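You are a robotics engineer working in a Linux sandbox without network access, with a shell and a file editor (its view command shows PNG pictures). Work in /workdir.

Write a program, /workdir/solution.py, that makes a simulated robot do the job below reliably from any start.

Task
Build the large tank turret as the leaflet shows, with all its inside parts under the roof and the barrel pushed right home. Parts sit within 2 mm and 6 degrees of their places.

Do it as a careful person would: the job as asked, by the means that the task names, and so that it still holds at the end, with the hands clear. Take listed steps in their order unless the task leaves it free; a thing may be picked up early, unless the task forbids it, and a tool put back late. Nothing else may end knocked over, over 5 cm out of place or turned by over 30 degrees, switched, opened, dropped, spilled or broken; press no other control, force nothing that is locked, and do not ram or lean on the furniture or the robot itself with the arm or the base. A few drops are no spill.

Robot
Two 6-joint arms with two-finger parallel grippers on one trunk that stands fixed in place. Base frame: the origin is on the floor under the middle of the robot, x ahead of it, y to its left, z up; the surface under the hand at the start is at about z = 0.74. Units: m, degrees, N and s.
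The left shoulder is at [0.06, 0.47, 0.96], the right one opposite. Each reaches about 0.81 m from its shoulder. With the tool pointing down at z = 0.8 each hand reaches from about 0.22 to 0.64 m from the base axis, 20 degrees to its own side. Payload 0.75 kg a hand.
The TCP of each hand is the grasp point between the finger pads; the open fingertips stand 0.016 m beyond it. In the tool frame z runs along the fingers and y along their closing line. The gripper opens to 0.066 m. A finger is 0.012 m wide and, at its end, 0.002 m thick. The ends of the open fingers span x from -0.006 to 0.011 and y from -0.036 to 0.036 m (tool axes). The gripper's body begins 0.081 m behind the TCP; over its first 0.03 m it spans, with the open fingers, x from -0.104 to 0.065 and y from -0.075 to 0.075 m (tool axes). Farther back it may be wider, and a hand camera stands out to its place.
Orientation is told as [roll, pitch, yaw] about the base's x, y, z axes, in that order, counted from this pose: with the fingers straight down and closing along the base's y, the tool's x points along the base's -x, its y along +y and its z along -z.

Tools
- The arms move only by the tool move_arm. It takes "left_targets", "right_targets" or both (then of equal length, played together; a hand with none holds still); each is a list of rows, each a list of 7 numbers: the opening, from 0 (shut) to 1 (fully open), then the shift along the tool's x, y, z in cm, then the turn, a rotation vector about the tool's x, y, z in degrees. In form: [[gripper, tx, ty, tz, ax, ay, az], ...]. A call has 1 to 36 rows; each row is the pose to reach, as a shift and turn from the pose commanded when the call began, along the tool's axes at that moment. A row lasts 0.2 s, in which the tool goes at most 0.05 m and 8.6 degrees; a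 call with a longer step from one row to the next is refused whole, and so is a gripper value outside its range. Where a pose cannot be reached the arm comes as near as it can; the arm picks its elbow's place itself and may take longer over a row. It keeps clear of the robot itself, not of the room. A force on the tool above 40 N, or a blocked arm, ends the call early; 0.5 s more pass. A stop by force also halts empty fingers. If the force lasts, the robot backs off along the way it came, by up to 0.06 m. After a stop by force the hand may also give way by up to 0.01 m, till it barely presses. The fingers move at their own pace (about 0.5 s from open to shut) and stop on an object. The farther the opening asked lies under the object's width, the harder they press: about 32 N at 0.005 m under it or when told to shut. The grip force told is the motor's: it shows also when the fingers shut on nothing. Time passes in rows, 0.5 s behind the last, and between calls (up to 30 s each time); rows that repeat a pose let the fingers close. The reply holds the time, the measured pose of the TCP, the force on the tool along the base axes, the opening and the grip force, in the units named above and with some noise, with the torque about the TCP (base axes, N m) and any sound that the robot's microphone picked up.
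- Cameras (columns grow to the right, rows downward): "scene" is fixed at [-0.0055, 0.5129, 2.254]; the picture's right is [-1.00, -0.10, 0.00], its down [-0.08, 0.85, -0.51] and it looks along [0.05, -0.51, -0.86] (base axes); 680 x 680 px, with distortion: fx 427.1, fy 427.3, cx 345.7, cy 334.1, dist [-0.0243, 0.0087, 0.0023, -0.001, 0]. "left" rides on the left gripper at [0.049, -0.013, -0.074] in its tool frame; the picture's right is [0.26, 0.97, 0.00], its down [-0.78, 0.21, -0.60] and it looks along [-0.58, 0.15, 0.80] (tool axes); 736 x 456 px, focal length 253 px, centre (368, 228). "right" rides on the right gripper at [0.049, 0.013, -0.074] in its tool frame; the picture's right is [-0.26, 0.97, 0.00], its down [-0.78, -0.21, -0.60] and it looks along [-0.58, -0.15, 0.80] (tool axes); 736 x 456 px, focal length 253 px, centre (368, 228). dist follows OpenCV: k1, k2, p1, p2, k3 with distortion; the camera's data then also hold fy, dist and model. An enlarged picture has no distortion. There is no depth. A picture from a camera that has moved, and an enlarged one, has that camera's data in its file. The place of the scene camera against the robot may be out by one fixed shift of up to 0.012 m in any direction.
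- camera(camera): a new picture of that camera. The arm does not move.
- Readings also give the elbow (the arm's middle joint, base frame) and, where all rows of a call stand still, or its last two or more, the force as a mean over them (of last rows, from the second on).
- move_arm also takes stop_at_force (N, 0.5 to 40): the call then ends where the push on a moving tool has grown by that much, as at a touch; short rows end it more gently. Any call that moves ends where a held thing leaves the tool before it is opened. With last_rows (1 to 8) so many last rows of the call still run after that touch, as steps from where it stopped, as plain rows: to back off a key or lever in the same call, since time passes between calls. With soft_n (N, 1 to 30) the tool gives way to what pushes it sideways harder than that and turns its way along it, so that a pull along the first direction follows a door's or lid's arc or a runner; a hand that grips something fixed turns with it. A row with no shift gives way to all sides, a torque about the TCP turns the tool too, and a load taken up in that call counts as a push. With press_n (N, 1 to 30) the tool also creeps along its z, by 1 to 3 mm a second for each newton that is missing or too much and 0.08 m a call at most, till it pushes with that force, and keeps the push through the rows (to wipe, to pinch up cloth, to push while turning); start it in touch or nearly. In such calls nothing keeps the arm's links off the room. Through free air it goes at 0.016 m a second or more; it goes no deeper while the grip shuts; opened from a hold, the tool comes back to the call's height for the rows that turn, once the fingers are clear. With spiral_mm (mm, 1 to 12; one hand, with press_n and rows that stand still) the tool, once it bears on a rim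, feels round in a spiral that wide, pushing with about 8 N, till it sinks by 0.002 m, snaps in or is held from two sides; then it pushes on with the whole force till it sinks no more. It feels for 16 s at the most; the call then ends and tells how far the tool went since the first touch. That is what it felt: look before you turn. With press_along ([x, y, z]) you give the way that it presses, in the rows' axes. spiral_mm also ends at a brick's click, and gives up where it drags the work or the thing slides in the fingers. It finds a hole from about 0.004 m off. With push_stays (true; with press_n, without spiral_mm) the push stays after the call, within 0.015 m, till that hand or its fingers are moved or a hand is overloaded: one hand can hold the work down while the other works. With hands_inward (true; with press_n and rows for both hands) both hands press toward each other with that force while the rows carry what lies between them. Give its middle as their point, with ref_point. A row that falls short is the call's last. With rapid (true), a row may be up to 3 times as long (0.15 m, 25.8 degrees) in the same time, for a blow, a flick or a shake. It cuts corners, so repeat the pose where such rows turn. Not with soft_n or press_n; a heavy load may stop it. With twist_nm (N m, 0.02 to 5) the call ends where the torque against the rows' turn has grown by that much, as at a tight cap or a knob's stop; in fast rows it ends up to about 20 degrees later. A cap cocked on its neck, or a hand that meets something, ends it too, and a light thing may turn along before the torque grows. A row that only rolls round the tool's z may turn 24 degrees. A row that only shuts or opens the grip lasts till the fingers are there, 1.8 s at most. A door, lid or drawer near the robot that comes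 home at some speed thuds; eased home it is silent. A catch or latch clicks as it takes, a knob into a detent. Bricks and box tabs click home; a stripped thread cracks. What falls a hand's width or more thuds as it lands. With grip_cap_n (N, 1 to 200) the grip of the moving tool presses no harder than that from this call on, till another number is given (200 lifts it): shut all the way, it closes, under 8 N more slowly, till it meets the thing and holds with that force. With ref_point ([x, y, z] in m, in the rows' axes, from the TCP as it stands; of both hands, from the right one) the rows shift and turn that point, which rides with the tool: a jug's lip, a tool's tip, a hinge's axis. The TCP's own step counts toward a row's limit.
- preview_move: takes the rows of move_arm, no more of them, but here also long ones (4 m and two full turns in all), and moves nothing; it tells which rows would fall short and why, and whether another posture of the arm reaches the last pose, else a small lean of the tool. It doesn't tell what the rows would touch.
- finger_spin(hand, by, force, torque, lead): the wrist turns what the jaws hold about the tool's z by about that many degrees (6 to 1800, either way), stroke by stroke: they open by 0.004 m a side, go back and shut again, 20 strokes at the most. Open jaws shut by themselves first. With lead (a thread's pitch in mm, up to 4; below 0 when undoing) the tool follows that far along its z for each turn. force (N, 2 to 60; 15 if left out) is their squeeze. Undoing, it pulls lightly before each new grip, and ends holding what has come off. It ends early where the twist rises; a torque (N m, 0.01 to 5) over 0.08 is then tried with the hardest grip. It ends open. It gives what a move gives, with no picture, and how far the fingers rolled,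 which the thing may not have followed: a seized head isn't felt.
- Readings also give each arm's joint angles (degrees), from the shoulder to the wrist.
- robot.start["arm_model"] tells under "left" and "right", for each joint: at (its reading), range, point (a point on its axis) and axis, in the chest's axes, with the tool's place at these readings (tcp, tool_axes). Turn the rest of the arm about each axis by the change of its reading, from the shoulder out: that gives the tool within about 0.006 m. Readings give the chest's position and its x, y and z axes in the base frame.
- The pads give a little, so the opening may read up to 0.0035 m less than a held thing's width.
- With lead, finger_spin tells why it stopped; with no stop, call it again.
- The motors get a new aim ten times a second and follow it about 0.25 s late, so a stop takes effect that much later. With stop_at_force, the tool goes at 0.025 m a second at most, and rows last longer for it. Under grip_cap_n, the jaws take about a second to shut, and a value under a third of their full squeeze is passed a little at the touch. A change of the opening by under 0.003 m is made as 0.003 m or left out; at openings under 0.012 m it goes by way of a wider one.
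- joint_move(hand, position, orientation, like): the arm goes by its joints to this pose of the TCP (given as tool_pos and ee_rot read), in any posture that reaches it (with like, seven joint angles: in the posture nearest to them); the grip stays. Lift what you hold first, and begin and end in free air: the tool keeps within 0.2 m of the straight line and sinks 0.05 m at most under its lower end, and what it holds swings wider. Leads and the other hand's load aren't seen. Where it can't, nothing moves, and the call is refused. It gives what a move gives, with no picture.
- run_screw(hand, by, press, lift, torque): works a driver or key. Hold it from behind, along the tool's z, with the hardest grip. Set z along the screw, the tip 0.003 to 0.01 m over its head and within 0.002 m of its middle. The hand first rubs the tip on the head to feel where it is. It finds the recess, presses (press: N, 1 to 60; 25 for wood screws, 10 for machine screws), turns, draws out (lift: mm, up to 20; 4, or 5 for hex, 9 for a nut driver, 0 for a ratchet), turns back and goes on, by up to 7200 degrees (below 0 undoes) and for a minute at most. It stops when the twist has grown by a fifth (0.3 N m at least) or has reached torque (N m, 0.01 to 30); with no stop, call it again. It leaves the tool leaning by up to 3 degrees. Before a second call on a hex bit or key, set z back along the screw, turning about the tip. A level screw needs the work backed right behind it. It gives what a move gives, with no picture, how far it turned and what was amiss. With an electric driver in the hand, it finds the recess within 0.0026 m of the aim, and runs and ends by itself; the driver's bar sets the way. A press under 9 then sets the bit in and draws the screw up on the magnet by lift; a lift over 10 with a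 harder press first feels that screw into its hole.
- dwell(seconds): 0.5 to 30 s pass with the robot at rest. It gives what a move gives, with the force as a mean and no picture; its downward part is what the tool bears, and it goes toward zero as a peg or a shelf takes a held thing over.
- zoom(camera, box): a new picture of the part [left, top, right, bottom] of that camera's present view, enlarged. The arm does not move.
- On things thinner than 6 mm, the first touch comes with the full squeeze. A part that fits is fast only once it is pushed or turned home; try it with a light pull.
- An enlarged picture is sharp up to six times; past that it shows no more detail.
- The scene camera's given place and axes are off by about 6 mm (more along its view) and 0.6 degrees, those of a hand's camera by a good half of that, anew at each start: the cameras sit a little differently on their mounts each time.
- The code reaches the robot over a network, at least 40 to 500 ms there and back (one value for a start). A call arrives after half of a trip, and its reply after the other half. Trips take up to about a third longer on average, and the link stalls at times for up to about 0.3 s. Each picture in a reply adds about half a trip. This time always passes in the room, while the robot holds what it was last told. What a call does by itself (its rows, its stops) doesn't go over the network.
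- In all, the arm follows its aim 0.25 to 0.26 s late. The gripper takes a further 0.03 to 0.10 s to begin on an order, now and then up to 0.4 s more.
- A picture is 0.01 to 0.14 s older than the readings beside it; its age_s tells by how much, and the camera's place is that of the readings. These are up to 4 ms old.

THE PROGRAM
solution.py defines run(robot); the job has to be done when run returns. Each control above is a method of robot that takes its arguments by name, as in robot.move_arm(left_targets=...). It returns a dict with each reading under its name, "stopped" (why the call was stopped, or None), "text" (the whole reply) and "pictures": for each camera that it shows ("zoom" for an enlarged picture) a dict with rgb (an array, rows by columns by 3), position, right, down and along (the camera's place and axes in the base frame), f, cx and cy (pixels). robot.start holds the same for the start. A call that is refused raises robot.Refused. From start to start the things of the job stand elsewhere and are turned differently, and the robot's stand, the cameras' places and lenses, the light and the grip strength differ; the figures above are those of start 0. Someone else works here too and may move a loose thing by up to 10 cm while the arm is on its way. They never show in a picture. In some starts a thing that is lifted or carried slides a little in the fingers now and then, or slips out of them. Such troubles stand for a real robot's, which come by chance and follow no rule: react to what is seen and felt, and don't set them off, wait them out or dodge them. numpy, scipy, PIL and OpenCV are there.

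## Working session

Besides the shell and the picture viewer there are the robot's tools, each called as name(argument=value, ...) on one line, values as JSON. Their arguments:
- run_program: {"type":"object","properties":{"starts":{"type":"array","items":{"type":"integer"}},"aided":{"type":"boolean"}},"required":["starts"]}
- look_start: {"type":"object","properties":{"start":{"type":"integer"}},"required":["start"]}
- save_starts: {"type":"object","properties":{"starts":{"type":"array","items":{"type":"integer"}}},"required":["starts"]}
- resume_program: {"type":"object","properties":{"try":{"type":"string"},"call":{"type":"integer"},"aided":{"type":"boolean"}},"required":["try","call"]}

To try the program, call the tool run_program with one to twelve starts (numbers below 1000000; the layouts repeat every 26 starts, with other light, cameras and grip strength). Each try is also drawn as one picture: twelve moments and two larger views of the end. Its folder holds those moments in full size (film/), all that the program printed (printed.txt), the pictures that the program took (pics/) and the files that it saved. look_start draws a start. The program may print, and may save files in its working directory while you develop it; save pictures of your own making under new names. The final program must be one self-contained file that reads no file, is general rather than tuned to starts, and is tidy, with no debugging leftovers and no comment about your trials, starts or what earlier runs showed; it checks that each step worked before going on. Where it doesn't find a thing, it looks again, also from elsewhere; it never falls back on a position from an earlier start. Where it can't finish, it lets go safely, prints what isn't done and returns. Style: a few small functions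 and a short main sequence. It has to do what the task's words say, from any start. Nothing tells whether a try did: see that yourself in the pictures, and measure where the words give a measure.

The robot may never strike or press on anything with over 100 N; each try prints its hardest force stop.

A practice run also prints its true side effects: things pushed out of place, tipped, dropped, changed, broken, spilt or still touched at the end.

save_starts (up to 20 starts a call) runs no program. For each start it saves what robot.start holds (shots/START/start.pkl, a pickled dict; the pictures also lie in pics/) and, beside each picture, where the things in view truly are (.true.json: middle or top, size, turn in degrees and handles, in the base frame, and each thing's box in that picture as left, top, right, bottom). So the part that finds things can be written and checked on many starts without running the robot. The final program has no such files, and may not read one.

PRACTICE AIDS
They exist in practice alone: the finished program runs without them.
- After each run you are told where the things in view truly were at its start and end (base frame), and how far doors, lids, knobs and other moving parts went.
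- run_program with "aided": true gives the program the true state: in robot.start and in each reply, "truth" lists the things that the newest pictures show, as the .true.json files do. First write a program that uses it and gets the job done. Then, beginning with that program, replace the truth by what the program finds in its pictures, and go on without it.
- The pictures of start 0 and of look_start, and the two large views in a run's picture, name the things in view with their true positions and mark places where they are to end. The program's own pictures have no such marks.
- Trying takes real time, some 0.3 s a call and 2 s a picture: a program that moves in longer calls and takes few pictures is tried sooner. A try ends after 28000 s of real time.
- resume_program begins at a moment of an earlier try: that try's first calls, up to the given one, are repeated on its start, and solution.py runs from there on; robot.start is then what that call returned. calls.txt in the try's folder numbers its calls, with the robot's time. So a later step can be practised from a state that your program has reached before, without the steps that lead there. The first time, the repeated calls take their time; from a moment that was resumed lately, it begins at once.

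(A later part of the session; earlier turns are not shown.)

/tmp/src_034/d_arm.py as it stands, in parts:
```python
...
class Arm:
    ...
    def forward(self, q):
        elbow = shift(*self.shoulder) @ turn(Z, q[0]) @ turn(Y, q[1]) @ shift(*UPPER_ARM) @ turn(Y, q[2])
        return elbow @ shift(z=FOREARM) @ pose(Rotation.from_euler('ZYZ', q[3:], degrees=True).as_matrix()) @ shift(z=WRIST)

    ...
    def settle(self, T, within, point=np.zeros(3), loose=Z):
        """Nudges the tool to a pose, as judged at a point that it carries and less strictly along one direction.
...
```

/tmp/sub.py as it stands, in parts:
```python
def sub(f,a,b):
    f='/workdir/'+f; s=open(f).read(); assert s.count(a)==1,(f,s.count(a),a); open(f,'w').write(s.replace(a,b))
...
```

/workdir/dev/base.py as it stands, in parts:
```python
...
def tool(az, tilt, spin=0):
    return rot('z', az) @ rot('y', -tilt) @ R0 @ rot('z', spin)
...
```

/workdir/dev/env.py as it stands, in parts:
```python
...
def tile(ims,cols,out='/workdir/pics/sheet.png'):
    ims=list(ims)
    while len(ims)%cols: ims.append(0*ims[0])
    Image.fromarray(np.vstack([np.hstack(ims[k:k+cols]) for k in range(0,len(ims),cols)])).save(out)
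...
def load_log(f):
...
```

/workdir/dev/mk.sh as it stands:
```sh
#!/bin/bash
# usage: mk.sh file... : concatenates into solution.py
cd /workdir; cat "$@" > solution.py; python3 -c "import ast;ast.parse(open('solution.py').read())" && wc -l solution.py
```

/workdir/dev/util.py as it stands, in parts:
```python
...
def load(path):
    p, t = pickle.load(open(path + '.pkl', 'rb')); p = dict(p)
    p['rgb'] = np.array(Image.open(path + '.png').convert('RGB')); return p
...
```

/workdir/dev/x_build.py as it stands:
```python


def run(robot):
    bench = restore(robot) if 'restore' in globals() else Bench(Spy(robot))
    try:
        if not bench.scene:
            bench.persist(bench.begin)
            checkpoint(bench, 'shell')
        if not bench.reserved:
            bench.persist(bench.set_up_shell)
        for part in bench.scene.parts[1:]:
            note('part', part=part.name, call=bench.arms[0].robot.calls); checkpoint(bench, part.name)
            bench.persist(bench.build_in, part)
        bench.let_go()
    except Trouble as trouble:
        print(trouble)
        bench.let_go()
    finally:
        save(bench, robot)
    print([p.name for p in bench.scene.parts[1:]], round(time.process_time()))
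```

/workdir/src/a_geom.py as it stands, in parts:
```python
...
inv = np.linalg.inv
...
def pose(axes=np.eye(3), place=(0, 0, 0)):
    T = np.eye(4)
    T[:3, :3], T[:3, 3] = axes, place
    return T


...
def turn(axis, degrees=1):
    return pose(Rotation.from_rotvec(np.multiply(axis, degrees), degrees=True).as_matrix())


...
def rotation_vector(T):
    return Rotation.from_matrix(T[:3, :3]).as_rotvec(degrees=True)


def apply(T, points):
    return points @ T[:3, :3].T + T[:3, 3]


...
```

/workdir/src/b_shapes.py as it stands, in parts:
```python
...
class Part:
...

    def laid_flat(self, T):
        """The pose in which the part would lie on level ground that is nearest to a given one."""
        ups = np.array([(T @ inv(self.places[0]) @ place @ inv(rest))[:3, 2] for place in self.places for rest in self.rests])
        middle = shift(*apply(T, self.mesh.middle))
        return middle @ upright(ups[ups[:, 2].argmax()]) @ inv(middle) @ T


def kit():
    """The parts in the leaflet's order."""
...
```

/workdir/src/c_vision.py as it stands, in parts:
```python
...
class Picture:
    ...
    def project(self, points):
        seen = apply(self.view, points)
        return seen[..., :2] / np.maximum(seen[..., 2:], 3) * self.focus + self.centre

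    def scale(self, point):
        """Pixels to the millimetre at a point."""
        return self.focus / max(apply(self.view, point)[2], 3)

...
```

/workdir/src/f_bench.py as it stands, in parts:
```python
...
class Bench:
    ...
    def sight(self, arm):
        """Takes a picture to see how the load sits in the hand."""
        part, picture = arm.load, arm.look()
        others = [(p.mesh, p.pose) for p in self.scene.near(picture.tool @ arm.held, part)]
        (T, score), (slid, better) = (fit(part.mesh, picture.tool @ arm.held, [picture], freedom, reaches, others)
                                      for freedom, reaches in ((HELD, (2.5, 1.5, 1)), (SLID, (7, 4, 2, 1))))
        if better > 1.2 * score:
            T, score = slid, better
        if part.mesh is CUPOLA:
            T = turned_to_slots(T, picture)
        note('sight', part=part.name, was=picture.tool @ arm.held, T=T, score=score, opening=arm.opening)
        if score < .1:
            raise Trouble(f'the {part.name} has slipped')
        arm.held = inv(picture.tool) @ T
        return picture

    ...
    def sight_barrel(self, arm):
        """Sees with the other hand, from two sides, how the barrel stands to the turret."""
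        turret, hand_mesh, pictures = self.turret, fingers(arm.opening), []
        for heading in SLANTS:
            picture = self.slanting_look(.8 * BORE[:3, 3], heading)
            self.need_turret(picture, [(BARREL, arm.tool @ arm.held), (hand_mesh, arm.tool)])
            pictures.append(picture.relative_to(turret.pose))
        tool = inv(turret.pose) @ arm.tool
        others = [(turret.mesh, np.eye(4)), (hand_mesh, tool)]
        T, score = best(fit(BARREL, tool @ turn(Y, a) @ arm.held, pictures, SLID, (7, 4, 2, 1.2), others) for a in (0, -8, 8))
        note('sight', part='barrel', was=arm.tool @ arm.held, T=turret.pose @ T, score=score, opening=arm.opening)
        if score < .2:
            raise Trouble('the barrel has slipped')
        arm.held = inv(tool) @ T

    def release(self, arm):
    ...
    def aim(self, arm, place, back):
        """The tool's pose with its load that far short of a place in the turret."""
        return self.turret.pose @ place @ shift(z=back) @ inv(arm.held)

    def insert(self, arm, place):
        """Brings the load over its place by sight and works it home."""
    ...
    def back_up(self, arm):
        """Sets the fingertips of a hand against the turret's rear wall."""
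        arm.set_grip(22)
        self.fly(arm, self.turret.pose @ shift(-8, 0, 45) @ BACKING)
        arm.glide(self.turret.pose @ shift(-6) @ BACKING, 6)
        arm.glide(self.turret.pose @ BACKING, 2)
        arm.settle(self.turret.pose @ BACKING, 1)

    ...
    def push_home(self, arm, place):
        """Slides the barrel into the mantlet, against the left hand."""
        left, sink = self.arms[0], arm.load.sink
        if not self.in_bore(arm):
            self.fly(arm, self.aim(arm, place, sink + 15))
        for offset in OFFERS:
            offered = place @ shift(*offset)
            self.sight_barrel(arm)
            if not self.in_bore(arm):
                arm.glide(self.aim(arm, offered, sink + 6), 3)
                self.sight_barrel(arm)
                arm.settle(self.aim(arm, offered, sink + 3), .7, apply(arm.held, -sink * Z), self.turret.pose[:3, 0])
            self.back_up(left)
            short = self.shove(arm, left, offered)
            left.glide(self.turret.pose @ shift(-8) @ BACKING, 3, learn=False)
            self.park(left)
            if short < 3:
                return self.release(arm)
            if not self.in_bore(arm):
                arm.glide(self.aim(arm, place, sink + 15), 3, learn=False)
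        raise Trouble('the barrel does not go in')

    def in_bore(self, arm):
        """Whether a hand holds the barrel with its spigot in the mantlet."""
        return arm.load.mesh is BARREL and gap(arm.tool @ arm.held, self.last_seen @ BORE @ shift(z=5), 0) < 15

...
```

```bash
cd /workdir/dev; python3 judge.py ../runs/035_start*; python3 events.py ../runs/035_start*
```

```text
035_start26 . . . . . . . . . . .
035_start27 . . . . . . . . . . barre [0 0 3] y0 t0
035_start28 . . . . . . . . . . .
035_start30 . . . . . . . . . wide [2 -1 0] y-0 t0 .
035_start32 . . . . . . . . . . .
035_start33 . . . . . . . . . . .
035_start34 . . . . . . . . cupol [1 0 0] y-4 t0 . .
035_start35 . . . . . . . . . . .
035_start39 . . . . . . . . . . .
035_start45 . . . . . . . . . . .
035_start47 . . . . . . . . . . .
035_start48 . . . . . . . . . . .
035_start26: site10 P(radio) P(seat) P(breech) P(shell) sight#36[6.8mm 6deg s0.49] !!#36 the left arm was stopped: stopped in row 8 (left hand): the held thing left!! site1 P(shell) sight#53[5.6mm 3deg s0.29]
  rack@196: P I-0.1 
  radio@222: Pw I0.8 
  seat@251: P P I-0.4 
  seat@305: P I0.1 
  breech@342: P I0.3 
  mantlet@369: P P I-0.1 
  roof@430: Pw I0.5 
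  small hatch@461: P Pw I1.0 
  cupola@518: P P I-0.0  check#112[0.4mm 0deg s0.26]
  wide hatch@570: P P I0.1 
  barrel@615: P sight#122[5.7mm 0deg s0.92] 21/-0 18/0 12/0 8/-0 6/-0 0/-0 -1/1 -1/4 -1/8 -1/11 check#127[1.9mm 0deg s0.48]
035_start27: site3 P(radio) pick#26[16.4mm 176deg s0.07] !!#26 the radio is no longer where it was!! site0 P(shell) sight#43[5.7mm 4deg s0.38] sight#44[3.3mm 7deg s0.56]
  rack@119: Pw I-0.0 
  radio@150: Pw I-0.7 
  seat@177: P I-0.9 
  seat@208: P Pw I-0.6 
  breech@259: P I-0.3 
  mantlet@286: P sight#75[5.4mm 3deg s0.68] P sight#78[2.7mm 11deg s0.69] I-0.7 
  roof@342: P I0.3 
  small hatch@373: P P Pw I-0.3 
  cupola@450: P sight#99[0.3mm 14deg s0.35] P I0.1 
  wide hatch@500: P P I0.5 
  barrel@553: P 22/-0 18/0 14/0 10/0 6/0 1/0 0/1 -0/4 -0/7 -1/8 watch#120[4mm s0.39]
035_start28: site0 P(shell) sight#27[6.7mm 4deg s0.59] sight#28[8.6mm 2deg s0.56]
  rack@80: P I0.3 
  radio@108: Pw I-0.3 
  seat@140: Pw I-1.1 
  seat@168: P P I-0.8 
  breech@216: P I0.3 
  mantlet@244: P P sight#62[8.2mm 7deg s0.36] sight#63[3.3mm 16deg s0.54]www I0.3 
  roof@316: P I0.6 
  small hatch@349: P Pw I0.0 
  cupola@403: P pick#79[0.8mm 6deg s0.62] P I-0.3 
  wide hatch@451: P P I-0.4 
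  barrel@500: P 21/-0 17/-0 12/-0 8/-0 5/-0 0/-0 -1/1 -1/4 -1/8 -1/11
035_start30: site8 P(seat) P(shell) sight#30[6.8mm 2deg s0.36]
  rack@99: P P I-0.1 
  radio@150: P pick#40[3.8mm 8deg s0.57] sight#41[1.5mm 7deg s0.44]www I3.9 ww I3.5  watch#45[3mm s0.55]www I-0.7  watch#46[3mm s0.61]
  seat@208: Pw I-1.5 
  seat@237: Pw I0.2 
  breech@266: P I0.3 
  mantlet@292: P Pw I0.3 
  roof@354: Pw I0.3 
  small hatch@385: P Pw I-1.5 
  cupola@435: P sight#86[0.1mm 14deg s0.35] P pick#87[6.2mm 7deg s0.61] I-0.2 
  wide hatch@483: P P I0.2 
  barrel@529: P watch#104[4mm s0.36] watch#105[4mm s0.49] 21/0 18/-0 12/-0 9/-0 7/-0 1/-0 1/1 0/2 -0/4 0/6 watch#106[7mm s0.36] check#106[1.7mm 0deg s0.55]
035_start32: site1 P(shell) sight#27[7.9mm 5deg s0.50] sight#28[6.5mm 4deg s0.50]
  rack@82: P P I0.0 
  radio@133: Pw I0.0 
  seat@158: Pw I-0.9 
  seat@184: P I-0.3 
  breech@213: P I0.2 
  mantlet@242: P Pw I0.4 
  roof@304: Pw I0.7 
  small hatch@340: P P I-0.0 
  cupola@386: P sight#80[0.2mm 13deg s0.47] P I-0.3 
  wide hatch@441: P P I-0.3 
  barrel@501: P 24/1 25/5 25/7 24/9 watch#101[3mm s0.38] watch#102[3mm s0.51] 23/-0 17/-0 15/-0 10/-0 5/-0 1/0 1/2 1/6 1/10 1/12 check#105[1.8mm 0deg s0.56]
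035_start33: site0 P(breech) P(shell) sight#30[5.9mm 4deg s0.54] sight#31[6.2mm 3deg s0.49]
  rack@101: Pwwww I1.2 
  radio@133: Pw I-0.2 
  seat@163: P P I-0.8 
  seat@218: Pw I-1.3 
  breech@250: Pww I1.8 
  mantlet@283: P sight#62[0.8mm 6deg s0.72] Pw I-0.1 
  roof@343: Pwww I1.9 
  small hatch@383: P Pw I-0.5 
  cupola@434: P Pw I0.9 
  wide hatch@485: P P I-0.0 
  barrel@531: P 22/0 18/0 14/0 10/0 6/0 2/0 1/2 1/6 0/9 0/11 check#104[2.0mm 0deg s0.51]
035_start34: site3 P(seat) P(shell) sight#30[6.3mm 3deg s0.39] sight#31[4.6mm 7deg s0.55]
  rack@102: P P pick#35[28.6mm 96deg s0.13] !!#35 the rack is no longer where it was!! P P I0.9 
  radio@214: Pw I-0.5 
  seat@239: P Pw I-1.4 
  seat@298: P I-0.2 
  breech@326: Pw I-0.3 
  mantlet@350: Pw I-0.2 
  roof@395: P I0.2 
  small hatch@428: Pw I0.2 
  cupola@466: P P I-0.5 
  wide hatch@516: P Pwww I1.3 
  barrel@572: P 21/-0 18/-0 15/-0 9/0 5/-0 2/-0 -1/0 -1/4 -1/7 -1/10 check#120[1.8mm 0deg s0.74]
035_start35: site3 P(breech) P(shell) sight#30[4.5mm 4deg s0.38] sight#31[3.4mm 6deg s0.51]
  rack@106: P pick#32[3.0mm 6deg s0.46] sight#33[1.0mm 8deg s0.40] Pwwww I0.8 
  radio@175: Pw I0.3 
  seat@205: P I-0.9 
  seat@237: P I-0.2 
  breech@270: P I-0.1 
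  mantlet@301: P sight#62[0.6mm 6deg s0.63] Pw I0.0 
  roof@358: P I0.7 
  small hatch@392: P Pww I0.8 
  cupola@445: P sight#83[2.1mm 16deg s0.51] P I0.7 
  wide hatch@501: P Pw I0.7 
  barrel@557: P 22/-0 19/-0 12/-0 9/-0 5/-0 0/-0 -0/2 -0/5 -0/8 -0/10 watch#104[4mm s0.39] check#104[1.9mm 0deg s0.77]
035_start39: site17 P(seat) !!#28 there is no way to take the roof!! site14 P(roof) P(shell) sight#33[5.0mm 2deg s0.34] sight#34[4.3mm 5deg s0.50]
  rack@130: Pww I0.2 
  radio@165: P I0.1 
  seat@198: P I-1.1 
  seat@226: P I0.6 
  breech@261: P I0.8 
  mantlet@288: P Pw I0.6 
  roof@350: P I0.3 
  small hatch@382: P P I-1.0 
  cupola@442: P sight#83[0.2mm 7deg s0.60] P I-0.2 
  wide hatch@496: P P I0.0 
  barrel@550: P 23/-0 16/-0 14/-0 10/-0 4/-0 1/-1 -1/-1 -1/2 -2/3 -2/5 watch#104[5mm s0.38]
035_start45: site12 P(rack) P(seat) P(breech) P(shell) sight#36[6.6mm 3deg s0.40] sight#37[4.6mm 5deg s0.55]
  rack@148: P I-0.0 
  radio@183: P I0.2 
  seat@212: Pw I-0.9 
  seat@240: P I0.3 
  breech@270: P pick#58[27.2mm 53deg s0.07] !!#58 the breech is no longer where it was!! P I-0.6 
  mantlet@342: P P pick#82[4.6mm 1deg s0.78] I0.1 
  roof@394: P I0.2 
  small hatch@424: P Pw I0.3 
  cupola@475: P P I0.3 
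  wide hatch@529: P P I0.3 
  barrel@577: P 21/0 18/0 14/-0 9/-0 4/-0 1/-0 -1/0 -1/5 -1/8 -1/12
035_start47: site0 P(shell) sight#27[6.4mm 3deg s0.35]
  rack@81: P I0.9 
  radio@117: Pw I-0.6 
  seat@146: Pw I0.2 
  seat@176: P I-1.0 
  breech@205: P I0.2 
  mantlet@231: P Pw I0.1 
  roof@291: P I0.2 
  small hatch@320: P P I-0.0 
  cupola@379: P sight#77[1.1mm 15deg s0.53] Pw I0.1 
  wide hatch@433: P Pw I0.9 
  barrel@482: P watch#94[3mm s0.38] watch#95[3mm s0.40] 24/0 24/3 24/6 24/8 watch#99[4mm s0.45] sight#99[4.0mm 0deg s0.51] watch#100[3mm s0.41] watch#101[4mm s0.44] 25/1 25/4 25/6 25/9 watch#103[4mm s0.43] 23/0 23/3 23/5 23/7 22/-0 18/-0 14/-0 8/-0 5/-0 0/0 -1/0 -1/3 -1/7 -0/9 watch#110[3mm s0.35] check#110[2.0mm 0deg s0.52]
035_start48: search#25(radio>radio 0.13) site9 P(rack) P(seat) P(shell) sight#34[8.6mm 3deg s0.32] sight#35[1.3mm 8deg s0.57]
  rack@132: Pw I-0.5 
  radio@161: Pw I0.5 
  seat@193: Pw I-0.4 
  seat@221: P Pw I0.9 
  breech@271: P sight#60[9.1mm 2deg s0.59] P P P P pick#71[4.4mm 2deg s0.79]wwww I1.4  check#75[1.7mm 0deg s0.55]
  mantlet@408: P Pw I-0.3  check#83[1.5mm 0deg s0.71]
  roof@469: P !!#86 the left arm was stopped: stopped in row 5 (left hand): the held thing left!! P I0.4 
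  small hatch@552: P Pw I0.7 
  cupola@602: P P I0.1 
  wide hatch@663: P Pwww I1.0 
  barrel@723: P sight#135[5.2mm 0deg s0.49] 24/2 18/2 17/2 11/2 8/2 6/3 4/5 3/6 1/9 -0/10 check#138[2.0mm 0deg s0.74]
```

```bash
cd /workdir/dev; cat view.py; cat > t_bar.py <<'EOF'
"the barrel's approach, in the turret's frame"
from env import *
for f in sys.argv[1:]:
    arms,pics,notes,B=load_log(f); on=False; print(f)
    for w,k,i in notes:
        if w=='part': on=k['part']=='barrel'
        if not on: continue
        if w=='watch': S=k['T']; print('   watch',i,(inv(k['was'])@S)[:3,3].round(1),rotation_vector(inv(k['was'])@S).round(1),round(k['score'],2))
        if w=='sight' and 'S' in dir() and pics[i].arm.side=='left':
            print('   sight',i,'tip was',apply(inv(S)@k['was'],-25*Z).round(1),'is',apply(inv(S)@k['T'],-25*Z).round(1),'axis',np.degrees((inv(S)@k['T'])[1:3,2]).round(1),round(k['score'],2))
        if w=='nudge': print('   nudge',round(k['miss'],1))
        if w=='shove': print('   shove',round(k['back']),round(k['short'],1),round(k['given'],1),(S[:3,:3].T@k['off']).round(1))
        if w=='said': print('   said',k['text'])
EOF
python3 t_bar.py ../runs/035_start47
```

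```text
"view.py run size index... : crops round the noted part, with the noted fits"
from env import *
K={p.name:p for p in kit()}
f=sys.argv[1]; half=float(sys.argv[2]); arms,pics,notes,B=load_log(f); ims=[]
def crop(p,items,centre,half,px=int(os.environ.get("PX",480))):
    c=p.project(centre); r=half*p.scale(centre); s=px/(2*r); M=np.array([[s,0,px/2-s*(c[0]-.5)-.5],[0,s,px/2-s*(c[1]-.5)-.5]])
    im=cv2.warpAffine((255*(p.rgb/255)**.65).astype('u1'),M,(px,px),flags=cv2.INTER_CUBIC)
    for j,(mesh,T) in enumerate(items):
        P=p.contour(mesh,T,int(os.environ.get("N",900)) if mesh.radius>60 else 300,[o for k,o in enumerate(items) if k!=j])[0]
        for u,v in ((p.project(P)-c)*s+px/2):
            if 0<=u<px and 0<=v<px: cv2.circle(im,(int(u),int(v)),1,[(255,0,255),(255,255,0)][j%2],-1)
    return im
for i in map(int,sys.argv[3:]):
    items=[]; turret=SHELL; c=None
    for what,k,j in notes:
        if what=='check' and j<i: turret=turret.joined(K[k['part']].mesh,inv(last)@k['was'])
        if what=='watch': last=k['T']
        if j!=i: continue
        if what=='watch': items.append((turret,k['T']))
        if what in('pick','sight','check','search'):
            m=K[k.get('best',k['part'])].mesh; items.insert(0,(m,k['T'])); c=apply(k['T'],m.middle*(0 if m is BARREL and what!='pick' else 1))
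    if c is None: c=apply(pics[i].tool,np.array([0,0,30.]))
    ims.append(crop(pics[i],items,c,half)); cv2.putText(ims[-1],str(i),(5,20),0,.7,(255,0,0),2)
tile(ims,min(1500//len(ims[0]),len(ims)))
../runs/035_start47
   said ["left joints allow a turn about the tool's z of: [200.0, -150.0]"]
   said ["right joints allow a turn about the tool's z of: [150.0, -200.0]"]
   said ["right joints allow a turn about the tool's z of: [220.0, -120.0]"]
   said ["right joints allow a turn about the tool's z of: [220.0, -120.0]"]
   said ["right joints allow a turn about the tool's z of: [220.0, -120.0]"]
   nudge 1.4
   said ["right joints allow a turn about the tool's z of: [220.0, -120.0]"]
   nudge 1.2
   said ["right joints allow a turn about the tool's z of: [220.0, -120.0]"]
   nudge 1.1
   said ["right joints allow a turn about the tool's z of: [220.0, -120.0]"]
   nudge 0.9
   said ["right joints allow a turn about the tool's z of: [220.0, -120.0]"]
   nudge 1.0
   said ["right joints allow a turn about the tool's z of: [220.0, -120.0]"]
   nudge 0.8
   said ["right joints allow a turn about the tool's z of: [230.0, -120.0]"]
   said ["right joints allow a turn about the tool's z of: [220.0, -120.0]"]
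   said ["right joints allow a turn about the tool's z of: [220.0, -120.0]"]
   said ["right joints allow a turn about the tool's z of: [180.0, -160.0]"]
   said ["right joints allow a turn about the tool's z of: [180.0, -160.0]"]
   said ["left joints allow a turn about the tool's z of: [180.0, -160.0]"]
   watch 94 [-0.2  3.1 -0.7] [ 0.1 -0.  -0.3] 0.38
   said ["left joints allow a turn about the tool's z of: [60.0, -280.0]"]
   watch 95 [ 1.  -2.8  1.3] [0.3 0.1 0.2] 0.4
   sight 95 tip was [142.4  -0.9  23.1] is [143.4  -0.1  22.1] axis [-0.2  0.8] 0.44
   said ["right joints allow a turn about the tool's z of: [190.0, -150.0]"]
   said ["left joints allow a turn about the tool's z of: [180.0, -160.0]"]
   watch 96 [-0.1  1.4  0.7] [-0.1 -0.  -0.2] 0.38
   said ["left joints allow a turn about the tool's z of: [60.0, -280.0]"]
   watch 97 [ 0.2 -1.3 -0.7] [0.  0.  0.6] 0.39
   sight 97 tip was [133.   -2.8  26.1] is [132.   -2.5  27.8] axis [0.2 1.1] 0.48
   nudge 10.4
   said ["right joints allow a turn about the tool's z of: [190.0, -160.0]"]
   said ["right joints allow a turn about the tool's z of: [180.0, -160.0]"]
   nudge 14.4
   said ["right joints allow a turn about the tool's z of: [180.0, -160.0]"]
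   nudge 2.8
   said ["right joints allow a turn about the tool's z of: [180.0, -160.0]"]
   nudge 1.8
   said ["right joints allow a turn about the tool's z of: [180.0, -160.0]"]
   nudge 3.8
   said ["left joints allow a turn about the tool's z of: [60.0, -280.0]"]
   said ["left joints allow a turn about the tool's z of: [60.0, -280.0]"]
   said ["left joints allow a turn about the tool's z of: [60.0, -280.0]"]
   said ["left joints allow a turn about the tool's z of: [60.0, -280.0]"]
   nudge 3.6
   said ["left joints allow a turn about the tool's z of: [60.0, -280.0]"]
   nudge 2.8
   said ["left joints allow a turn about the tool's z of: [60.0, -280.0]"]
   nudge 2.8
   said ["left joints allow a turn about the tool's z of: [60.0, -280.0]"]
   nudge 2.8
   said ["left joints allow a turn about the tool's z of: [60.0, -280.0]"]
   nudge 2.7
   said ["left joints allow a turn about the tool's z of: [60.0, -280.0]"]
   nudge 1.0
   said ["right joints allow a turn about the tool's z of: [180.0, -170.0]"]
   shove 21 23.8 0.1 [ 2.6  1.8 -0.7]
   said ["right joints allow a turn about the tool's z of: [180.0, -170.0]"]
   said ["right joints allow a turn about the tool's z of: [180.0, -170.0]"]
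   shove 17 23.7 3.3 [ 3.3  2.2 -4. ]
   said ["right joints allow a turn about the tool's z of: [180.0, -170.0]"]
   said ["right joints allow a turn about the tool's z of: [180.0, -170.0]"]
   shove 13 23.9 5.5 [ 5.1  3.2 -4.6]
   said ["right joints allow a turn about the tool's z of: [180.0, -170.0]"]
   said ["right joints allow a turn about the tool's z of: [180.0, -170.0]"]
   shove 9 23.6 8.1 [ 6.2  2.7 -5.7]
   said ["right joints allow a turn about the tool's z of: [180.0, -170.0]"]
   said ["left joints allow a turn about the tool's z of: [60.0, -280.0]"]
   said ["left joints allow a turn about the tool's z of: [60.0, -280.0]"]
   said ["left joints allow a turn about the tool's z of: [200.0, -150.0]"]
   said ["left joints allow a turn about the tool's z of: [200.0, -150.0]"]
   said ["left joints allow a turn about the tool's z of: [180.0, -170.0]"]
   watch 98 [ 0.5  1.8 -1.9] [-0.1 -0.  -0.1] 0.39
   said ["left joints allow a turn about the tool's z of: [60.0, -280.0]"]
   watch 99 [ 0.3 -3.5  2.1] [0.5 0.2 0.2] 0.45
   sight 99 tip was [124.3   4.8  19.5] is [126.    3.2  17.8] axis [-0.1  0.6] 0.51
   said ["right joints allow a turn about the tool's z of: [160.0, -180.0]"]
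   said ["left joints allow a turn about the tool's z of: [180.0, -170.0]"]
   watch 100 [ 0.3  2.5 -2.2] [-0.7 -0.4  0.1] 0.41
   said ["left joints allow a turn about the tool's z of: [60.0, -280.0]"]
   watch 101 [-0.1 -2.9  2. ] [0.5 0.4 0.2] 0.44
   sight 101 tip was [131.5   0.2  28.8] is [131.1   0.2  29.5] axis [-0.6 -0.5] 0.4
   nudge 3.2
   said ["right joints allow a turn about the tool's z of: [160.0, -180.0]"]
   nudge 1.7
   said ["right joints allow a turn about the tool's z of: [160.0, -180.0]"]
   nudge 0.9
   said ["right joints allow a turn about the tool's z of: [160.0, -180.0]"]
   nudge 0.9
   said ["right joints allow a turn about the tool's z of: [160.0, -180.0]"]
   nudge 1.3
   said ["right joints allow a turn about the tool's z of: [160.0, -180.0]"]
   nudge 0.8
   said ["left joints allow a turn about the tool's z of: [60.0, -280.0]"]
   said ["left joints allow a turn about the tool's z of: [60.0, -280.0]"]
   said ["left joints allow a turn about the tool's z of: [60.0, -280.0]"]
   said ["left joints allow a turn about the tool's z of: [60.0, -280.0]"]
   nudge 2.0
   said ["left joints allow a turn about the tool's z of: [60.0, -280.0]"]
   nudge 0.6
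   said ["right joints allow a turn about the tool's z of: [160.0, -180.0]"]
   said ["right joints allow a turn about the tool's z of: [160.0, -180.0]"]
   shove 21 25.3 0.9 [ 3.2  1.4 -2.1]
   said ["right joints allow a turn about the tool's z of: [160.0, -180.0]"]
   said ["right joints allow a turn about the tool's z of: [160.0, -180.0]"]
   shove 17 25.0 4.0 [ 3.7  2.3 -3.7]
   said ["right joints allow a turn about the tool's z of: [160.0, -180.0]"]
   said ["right joints allow a turn about the tool's z of: [160.0, -180.0]"]
   shove 13 25.0 6.3 [ 5.4  2.  -3.8]
   said ["right joints allow a turn about the tool's z of: [160.0, -180.0]"]
   said ["right joints allow a turn about the tool's z of: [160.0, -180.0]"]
   shove 9 24.9 9.1 [ 6.4  2.3 -6.1]
   said ["right joints allow a turn about the tool's z of: [160.0, -180.0]"]
   said ["left joints allow a turn about the tool's z of: [60.0, -290.0]"]
   said ["left joints allow a turn about the tool's z of: [60.0, -280.0]"]
   said ["left joints allow a turn about the tool's z of: [200.0, -150.0]"]
   said ["left joints allow a turn about the tool's z of: [200.0, -150.0]"]
   said ["left joints allow a turn about the tool's z of: [180.0, -170.0]"]
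   watch 102 [ 0.6  2.1 -1.9] [-0.2 -0.2  0.6] 0.37
   said ["left joints allow a turn about the tool's z of: [60.0, -280.0]"]
   watch 103 [ 0.1 -3.4  2.2] [ 0.5  0.2 -0.2] 0.43
   sight 103 tip was [125.9   3.7  17.8] is [126.9   3.2  18.3] axis [-0.5 -0.2] 0.35
   said ["right joints allow a turn about the tool's z of: [160.0, -190.0]"]
   said ["left joints allow a turn about the tool's z of: [180.0, -170.0]"]
   watch 104 [-0.1  1.1 -1.1] [-0.2 -0.2 -0.1] 0.39
   said ["left joints allow a turn about the tool's z of: [60.0, -280.0]"]
   watch 105 [ 0.2 -1.3  0.9] [0.  0.3 0.4] 0.43
   sight 105 tip was [133.4   0.2  25.9] is [130.6   0.3  27.6] axis [-0.6 -0. ] 0.37
   nudge 5.1
   said ["right joints allow a turn about the tool's z of: [150.0, -70.0]"]
   nudge 0.8
   said ["right joints allow a turn about the tool's z of: [150.0, -70.0]"]
   nudge 1.2
   said ["right joints allow a turn about the tool's z of: [150.0, -70.0]"]
   nudge 0.9
   said ["right joints allow a turn about the tool's z of: [150.0, -70.0]"]
   nudge 0.9
   said ["right joints allow a turn about the tool's z of: [150.0, -70.0]"]
   nudge 1.2
   said ["right joints allow a turn about the tool's z of: [150.0, -70.0]"]
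   nudge 0.9
   said ["left joints allow a turn about the tool's z of: [60.0, -280.0]"]
   said ["left joints allow a turn about the tool's z of: [60.0, -280.0]"]
   said ["left joints allow a turn about the tool's z of: [60.0, -290.0]"]
   said ["left joints allow a turn about the tool's z of: [60.0, -280.0]"]
   nudge 2.1
   said ["left joints allow a turn about the tool's z of: [60.0, -290.0]"]
   nudge 1.2
   said ["left joints allow a turn about the tool's z of: [60.0, -280.0]"]
   nudge 0.9
   said ["right joints allow a turn about the tool's z of: [150.0, -70.0]"]
   shove 21 23.0 0.0 [ 1.9  0.1 -1.6]
   said ["right joints allow a turn about the tool's z of: [150.0, -70.0]"]
   said ["right joints allow a turn about the tool's z of: [150.0, -70.0]"]
   shove 17 23.0 2.6 [ 3.3  1.2 -4.2]
   said ["right joints allow a turn about the tool's z of: [150.0, -80.0]"]
   said ["right joints allow a turn about the tool's z of: [150.0, -80.0]"]
   shove 13 23.0 5.0 [ 4.7  1.1 -5.4]
   said ["right joints allow a turn about the tool's z of: [150.0, -80.0]"]
   said ["right joints allow a turn about the tool's z of: [150.0, -80.0]"]
   shove 9 22.7 7.2 [ 6.1  1.  -6.8]
   said ["right joints allow a turn about the tool's z of: [150.0, -70.0]"]
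   said ["left joints allow a turn about the tool's z of: [60.0, -290.0]"]
   said ["left joints allow a turn about the tool's z of: [60.0, -280.0]"]
   said ["left joints allow a turn about the tool's z of: [200.0, -150.0]"]
   said ["left joints allow a turn about the tool's z of: [200.0, -150.0]"]
   said ["left joints allow a turn about the tool's z of: [180.0, -170.0]"]
   watch 106 [-0.5  0.9 -1.2] [-0.  -0.2  0.3] 0.35
   said ["left joints allow a turn about the tool's z of: [60.0, -280.0]"]
   watch 107 [ 0.7 -1.   1.3] [ 0.2  0.2 -0.2] 0.43
   sight 107 tip was [124.1   2.3  16.7] is [125.4   2.3  15.4] axis [-1.1  1.3] 0.4
   said ["right joints allow a turn about the tool's z of: [150.0, -50.0]"]
   said ["left joints allow a turn about the tool's z of: [180.0, -170.0]"]
   watch 108 [-0.3  1.1 -1.2] [-0.2 -0.4 -0.1] 0.39
   said ["left joints allow a turn about the tool's z of: [60.0, -280.0]"]
   watch 109 [ 0.4 -1.2  1. ] [0.3 0.2 0.1] 0.43
   sight 109 tip was [133.1   0.3  28.2] is [132.4  -0.3  29.7] axis [-0.3 -0.6] 0.38
   nudge 6.9
   said ["right joints allow a turn about the tool's z of: [140.0, -40.0]"]
   said ["right joints allow a turn about the tool's z of: [140.0, -40.0]"]
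   nudge 5.5
   said ["right joints allow a turn about the tool's z of: [140.0, -50.0]"]
   nudge 2.0
   said ["right joints allow a turn about the tool's z of: [140.0, -40.0]"]
   nudge 4.0
   said ["left joints allow a turn about the tool's z of: [60.0, -280.0]"]
   said ["left joints allow a turn about the tool's z of: [60.0, -280.0]"]
   said ["left joints allow a turn about the tool's z of: [60.0, -290.0]"]
   said ["left joints allow a turn about the tool's z of: [60.0, -290.0]"]
   nudge 1.6
   said ["left joints allow a turn about the tool's z of: [60.0, -290.0]"]
   nudge 1.5
   said ["left joints allow a turn about the tool's z of: [60.0, -290.0]"]
   nudge 1.0
   said ["right joints allow a turn about the tool's z of: [140.0, -50.0]"]
   shove 21 21.9 -0.0 [ 1.  -0.8  1.8]
   said ["right joints allow a turn about the tool's z of: [140.0, -50.0]"]
   shove 17 17.6 -0.0 [ 0.7 -0.6  1. ]
   said ["right joints allow a turn about the tool's z of: [140.0, -50.0]"]
   shove 13 13.9 -0.0 [ 0.8 -0.9  1.4]
   said ["right joints allow a turn about the tool's z of: [150.0, -50.0]"]
   shove 9 8.3 -0.0 [-0.7 -0.7  1.6]
   said ["right joints allow a turn about the tool's z of: [150.0, -50.0]"]
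   shove 5 4.7 -0.0 [-0.3 -0.9  0.7]
   said ["right joints allow a turn about the tool's z of: [150.0, -60.0]"]
   shove 1 0.1 0.2 [-1.1 -0.6  3.2]
   said ["right joints allow a turn about the tool's z of: [150.0, -60.0]"]
   shove -3 -0.8 0.4 [ 1.7 -0.4  1.8]
   said ["right joints allow a turn about the tool's z of: [150.0, -60.0]"]
   said ["right joints allow a turn about the tool's z of: [150.0, -60.0]"]
   shove -7 -0.6 3.3 [ 2.9  1.9 -0.9]
   said ["right joints allow a turn about the tool's z of: [150.0, -60.0]"]
   said ["right joints allow a turn about the tool's z of: [150.0, -60.0]"]
   shove -11 -0.7 6.6 [ 3.5  3.1 -1.7]
   said ["right joints allow a turn about the tool's z of: [150.0, -60.0]"]
   said ["right joints allow a turn about the tool's z of: [150.0, -60.0]"]
   shove -15 -0.4 9.4 [ 4.8  3.9 -1.8]
   said ["right joints allow a turn about the tool's z of: [150.0, -70.0]"]
   said ["left joints allow a turn about the tool's z of: [60.0, -290.0]"]
   said ["left joints allow a turn about the tool's z of: [60.0, -280.0]"]
   said ["left joints allow a turn about the tool's z of: [200.0, -150.0]"]
   said ["right joints allow a turn about the tool's z of: [150.0, -70.0]"]
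   said ["right joints allow a turn about the tool's z of: [150.0, -60.0]"]
   said ["right joints allow a turn about the tool's z of: [150.0, -50.0]"]
   said ["right joints allow a turn about the tool's z of: [160.0, -180.0]"]
   said ["right joints allow a turn about the tool's z of: [150.0, -200.0]"]
   said ["left joints allow a turn about the tool's z of: [200.0, -150.0]"]
   said ["left joints allow a turn about the tool's z of: [170.0, -170.0]"]
   watch 110 [ 1.3  2.1 -2.4] [-0.6 -0.5  0.5] 0.35
   said ["left joints allow a turn about the tool's z of: [200.0, -150.0]"]
   said ["right joints allow a turn about the tool's z of: [150.0, -200.0]"]
```

```bash
cd /workdir/dev; cat > t_bar.py <<'EOF'
"the barrel's tip against the bore (y,z), by the readings, through each shove"
from env import *
for f in sys.argv[1:]:
    arms,pics,notes,B=load_log(f); on=False; out=f[-11:]; R=arms[1]
    for w,k,i in notes:
        if w=='part': on=k['part']=='barrel'
        if not on: continue
        if w=='sent' and k['side']=='right': q=k['joints']; tool=R.forward(q)
        if w=='watch': S=k['T']
        if w=='sight' and pics[i].arm.side=='left':
            held=inv(tool)@k['T']; d=(apply(inv(S)@k['T'],-25*Z)-apply(inv(S)@k['was'],-25*Z))[1:]; new=True
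        if w=='nudge' and 'held' in dir(): pass
        if w=='shove':
            if new: out+=f"\n   q5 {q[4]:.0f} q4 {q[3]:.0f} lean {np.degrees(np.arccos(-tool[2,2])):.0f} upd {d.round(1)} :"; new=False
            if k['back']>3:
                tip=apply(inv(S)@tool@held,-25*Z)[1:]-[0,26.5]; out+=f" {k['short']:.0f}/{k['given']:.0f}({tip[0]:.1f},{tip[1]:.1f})"
    print(out.replace('\n',' ',1))
EOF
python3 t_bar.py ../runs/034_start* ../runs/035_start*
```

```text
034_start12    q5 49 q4 16 lean 20 upd [1.8 0. ] : 21/-0(0.8,0.5) 19/-0(0.2,0.5) 14/-0(1.3,-0.2) 11/-0(1.4,-0.1) 8/0(1.3,-0.0)
034_start14    q5 55 q4 2 lean 9 upd [-0.9 -0.3] : 23/0(0.2,-1.6) 18/0(-0.1,-2.0) 15/0(-0.3,-1.3) 11/0(-0.8,-1.3) 7/0(-0.5,-1.2)
034_start15    q5 54 q4 0 lean 9 upd [-0.5  1.3] : 22/0(-0.6,0.4) 17/0(-0.1,0.5) 14/0(0.4,0.8) 8/0(-0.1,1.7) 5/0(-0.0,1.3)
034_start16    q5 47 q4 1 lean 16 upd [-0.1  0.1] : 23/0(-1.0,-0.8) 17/-0(0.0,-0.6) 13/-0(-0.3,-0.6) 9/-0(0.3,-0.2) 6/-0(0.2,0.4)
034_start17    q5 56 q4 -5 lean 10 upd [0.2 0.8] : 21/0(0.7,0.7) 18/0(0.6,-0.1) 13/0(0.7,0.5) 10/0(0.4,-0.2) 6/0(0.5,0.0)
034_start18    q5 51 q4 22 lean 21 upd [-0.1  0.9] : 21/-0(1.7,0.3) 18/-0(0.6,1.1) 14/-0(0.9,-0.8) 8/-0(1.4,0.7) 4/-0(0.5,0.5)
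034_start20    q5 41 q4 -5 lean 18 upd [-2.3  0.3] : 22/-0(0.0,-0.7) 17/-0(0.6,0.0) 14/-0(-0.0,-0.5) 11/-0(0.7,-0.4) 4/-0(0.4,0.3)
034_start22
034_start23    q5 55 q4 -5 lean 5 upd [-1.3 -0.2] : 21/0(0.0,0.2) 19/-0(-0.2,-0.2) 12/-0(-0.1,0.4) 9/-0(-0.1,0.4) 5/-0(-0.2,0.1)
034_start24    q5 40 q4 -0 lean 18 upd [0.5 0.5] : 19/-0(0.2,1.2) 16/-0(1.2,1.1) 12/-0(1.6,0.8) 10/-0(0.9,-0.0) 4/-0(1.2,0.9)
/034_start3    q5 59 q4 8 lean 10 upd [ 0.5 -0.7] : 21/0(0.4,-0.9) 18/0(0.9,1.5) 14/-0(0.8,1.7) 10/0(0.3,0.7) 6/0(0.5,1.6)
/034_start5    q5 54 q4 18 lean 18 upd [0.6 0.8] : 22/0(0.1,-0.3) 16/0(0.5,0.7) 12/-0(0.6,0.9) 8/-0(0.4,0.6) 5/-0(0.3,2.3)
035_start26    q5 60 q4 4 lean 8 upd [0.1 1.2] : 21/-0(-0.5,-0.6) 18/0(0.5,0.4) 12/0(-0.1,-0.4) 8/-0(0.2,1.2) 6/-0(0.4,-0.8)
035_start27    q5 45 q4 21 lean 19 upd [0.3 0.8] : 22/-0(0.4,0.2) 18/0(1.3,0.9) 14/0(-0.2,0.8) 10/0(1.2,0.9) 6/0(-0.1,0.8)
035_start28    q5 52 q4 3 lean 9 upd [0.  0.3] : 21/-0(-0.4,-0.0) 17/-0(-0.3,0.6) 12/-0(0.2,0.9) 8/-0(-0.2,1.1) 5/-0(0.4,1.6)
035_start30    q5 55 q4 -4 lean 5 upd [-0.3 -0.9] : 21/0(1.5,-1.0) 18/-0(0.0,-1.0) 12/-0(1.2,-0.4) 9/-0(0.6,-0.1) 7/-0(1.6,1.0)
035_start32    q5 46 q4 -0 lean 16 upd [-0.2  1.2] : 24/1(1.7,-1.7) 25/5(1.0,-4.9) 25/7(2.0,-6.4) 24/9(2.2,-8.2)
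   q5 53 q4 0 lean 13 upd [-0.6 -0.6] : 23/-0(0.8,-0.3) 17/-0(0.3,-0.5) 15/-0(0.4,0.6) 10/-0(0.1,0.1) 5/-0(-0.1,-0.3)
035_start33    q5 40 q4 -17 lean 21 upd [-0.8 -0.3] : 22/0(1.3,-0.3) 18/0(1.1,0.5) 14/0(0.7,-0.4) 10/0(0.9,0.9) 6/0(0.1,-0.1)
035_start34    q5 55 q4 1 lean 9 upd [1.  0.4] : 21/-0(0.0,-0.5) 18/-0(0.2,0.4) 15/-0(0.7,-0.6) 9/0(1.2,-1.4) 5/-0(1.1,-1.1)
035_start35    q5 62 q4 17 lean 16 upd [0.2 0.5] : 22/-0(1.0,0.8) 19/-0(1.0,0.3) 12/-0(1.1,-0.3) 9/-0(1.1,0.0) 5/-0(0.3,0.7)
035_start39    q5 64 q4 14 lean 13 upd [0.8 0.7] : 23/-0(0.3,0.5) 16/-0(1.2,-0.3) 14/-0(0.5,0.4) 10/-0(0.8,-0.7) 4/-0(0.9,-0.1)
035_start45    q5 35 q4 2 lean 24 upd [0.2 0.6] : 21/0(0.1,1.0) 18/0(-0.0,0.9) 14/-0(0.6,0.8) 9/-0(-0.1,-0.4) 4/-0(0.3,1.1)
035_start47    q5 50 q4 -3 lean 10 upd [0.3 1.6] : 24/0(2.1,-1.3) 24/3(2.7,-4.7) 24/6(3.9,-5.8) 24/8(3.1,-7.2)
   q5 53 q4 -19 lean 18 upd [-0.1  0.7] : 25/1(1.8,-2.9) 25/4(2.6,-4.6) 25/6(2.7,-5.2) 25/9(3.1,-7.8)
   q5 60 q4 -36 lean 31 upd [0.1 1.7] : 23/0(0.7,-3.6) 23/3(1.8,-6.5) 23/5(2.1,-8.0) 23/7(2.2,-9.7)
   q5 69 q4 -53 lean 49 upd [-0.6  1.5] : 22/-0(-1.3,3.2) 18/-0(-1.0,2.5) 14/-0(-0.9,2.7) 8/-0(-1.1,3.1) 5/-0(-1.2,2.4)
035_start48    q5 46 q4 -2 lean 9 upd [-2.1 -1. ] : 24/2(2.3,-1.7) 18/2(-0.3,-0.7) 17/2(0.2,-3.3) 11/2(-0.5,-1.2) 8/2(0.8,-3.4)
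```

```bash
cd /workdir; cat > /tmp/e6.py <<'EOF'
import sys; sys.path.insert(0,'/tmp')
from sub import *
sub('src/b_shapes.py',"    def laid_flat(",'''    def unspun(self, T, was):
        """A fitted pose, for a round part without the spin about its axis, which no picture shows."""
        return T @ turn(Z, -rotation_vector(inv(was) @ T)[2]) if self.turns > 6 else T

    def laid_flat(''')
sub('src/f_bench.py',"        arm.held = inv(picture.tool) @ T\n","        arm.held = part.unspun(inv(picture.tool) @ T, arm.held)\n")
sub('src/f_bench.py',"        arm.held = inv(tool) @ T\n","        arm.held = arm.load.unspun(inv(tool) @ T, arm.held)\n")
sub('src/f_bench.py',"""                self.sight_barrel(arm)
                arm.settle(self.aim(arm, offered, sink + 3), .7, apply(arm.held, -sink * Z), self.turret.pose[:3, 0])
            self.back_up(left)
""","""                self.sight_barrel(arm)
            self.back_up(left)
            for back in () if self.in_bore(arm) else (sink + 3, sink, sink - 3):
                arm.settle(self.aim(arm, offered, back), .7, apply(arm.held, -sink * Z), self.turret.pose[:3, 0])
""")
EOF
python3 /tmp/e6.py; cd dev; cat > t_show.py <<'EOF'
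"t_show.py part kinds run... : plain crops"
from env import *
K={p.name:p for p in kit()}
ims=[]; px=int(os.environ.get('PX',300))
for name in sys.argv[1].split(','):
  part=K[name]
  for f in sys.argv[3:]:
    arms,pics,notes,B=load_log(f); seen=set()
    for w,k,i in notes:
        if w in sys.argv[2].split(',') and k.get('best',k.get('part'))==name and k['score']>.3 and w not in seen:
            seen.add(w); p=pics[i]; centre=apply(k['T'],part.mesh.middle)
            c=p.project(centre); r=(part.mesh.radius+2)*p.scale(centre); s=px/(2*r); M=np.array([[s,0,px/2-s*(c[0]-.5)-.5],[0,s,px/2-s*(c[1]-.5)-.5]])
            ims.append(cv2.warpAffine((255*(p.rgb/255)**.8).astype('u1'),M,(px,px),flags=cv2.INTER_CUBIC))
tile(ims,1500//px)
EOF
python3 t_show.py rack,radio pick ../runs/035_start{26,27,28,30,32,33,34,35,39,45}
```

```text
(no output)
```

View /workdir/pics/sheet.png

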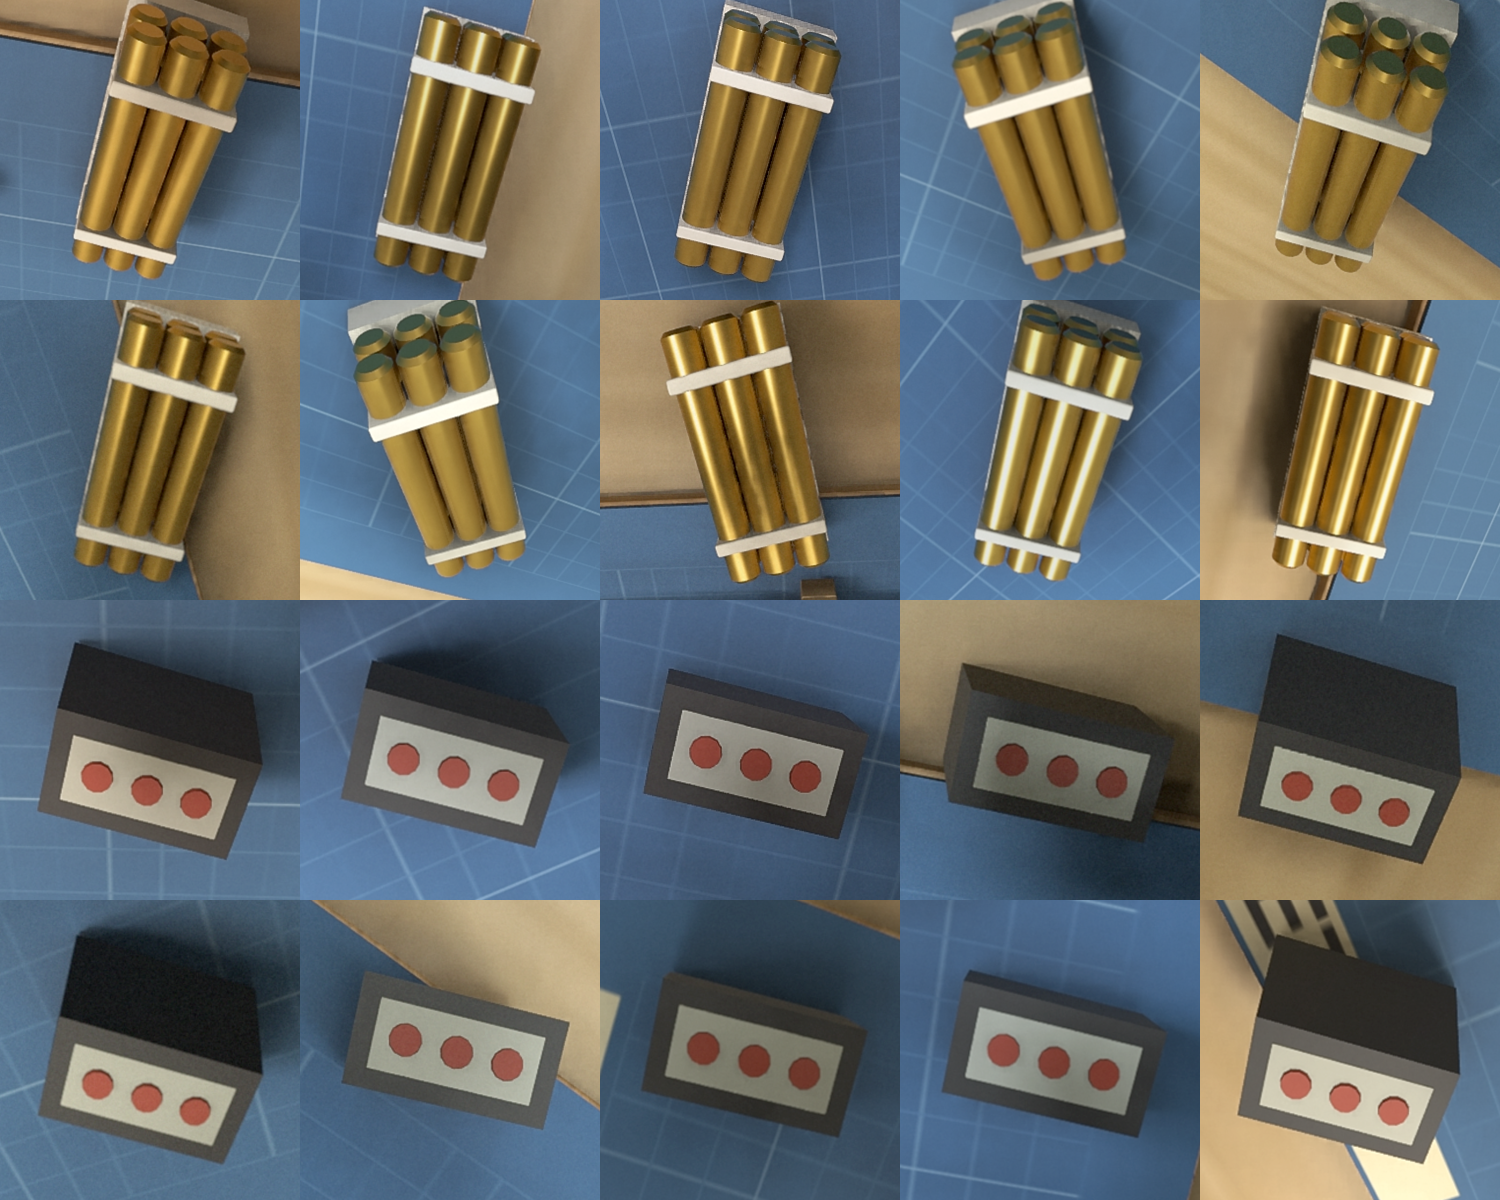

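```bash
cd /workdir; dev/mk.sh src/*.py dev/logger.py dev/x_build.py
```

```text
1553 solution.py
```

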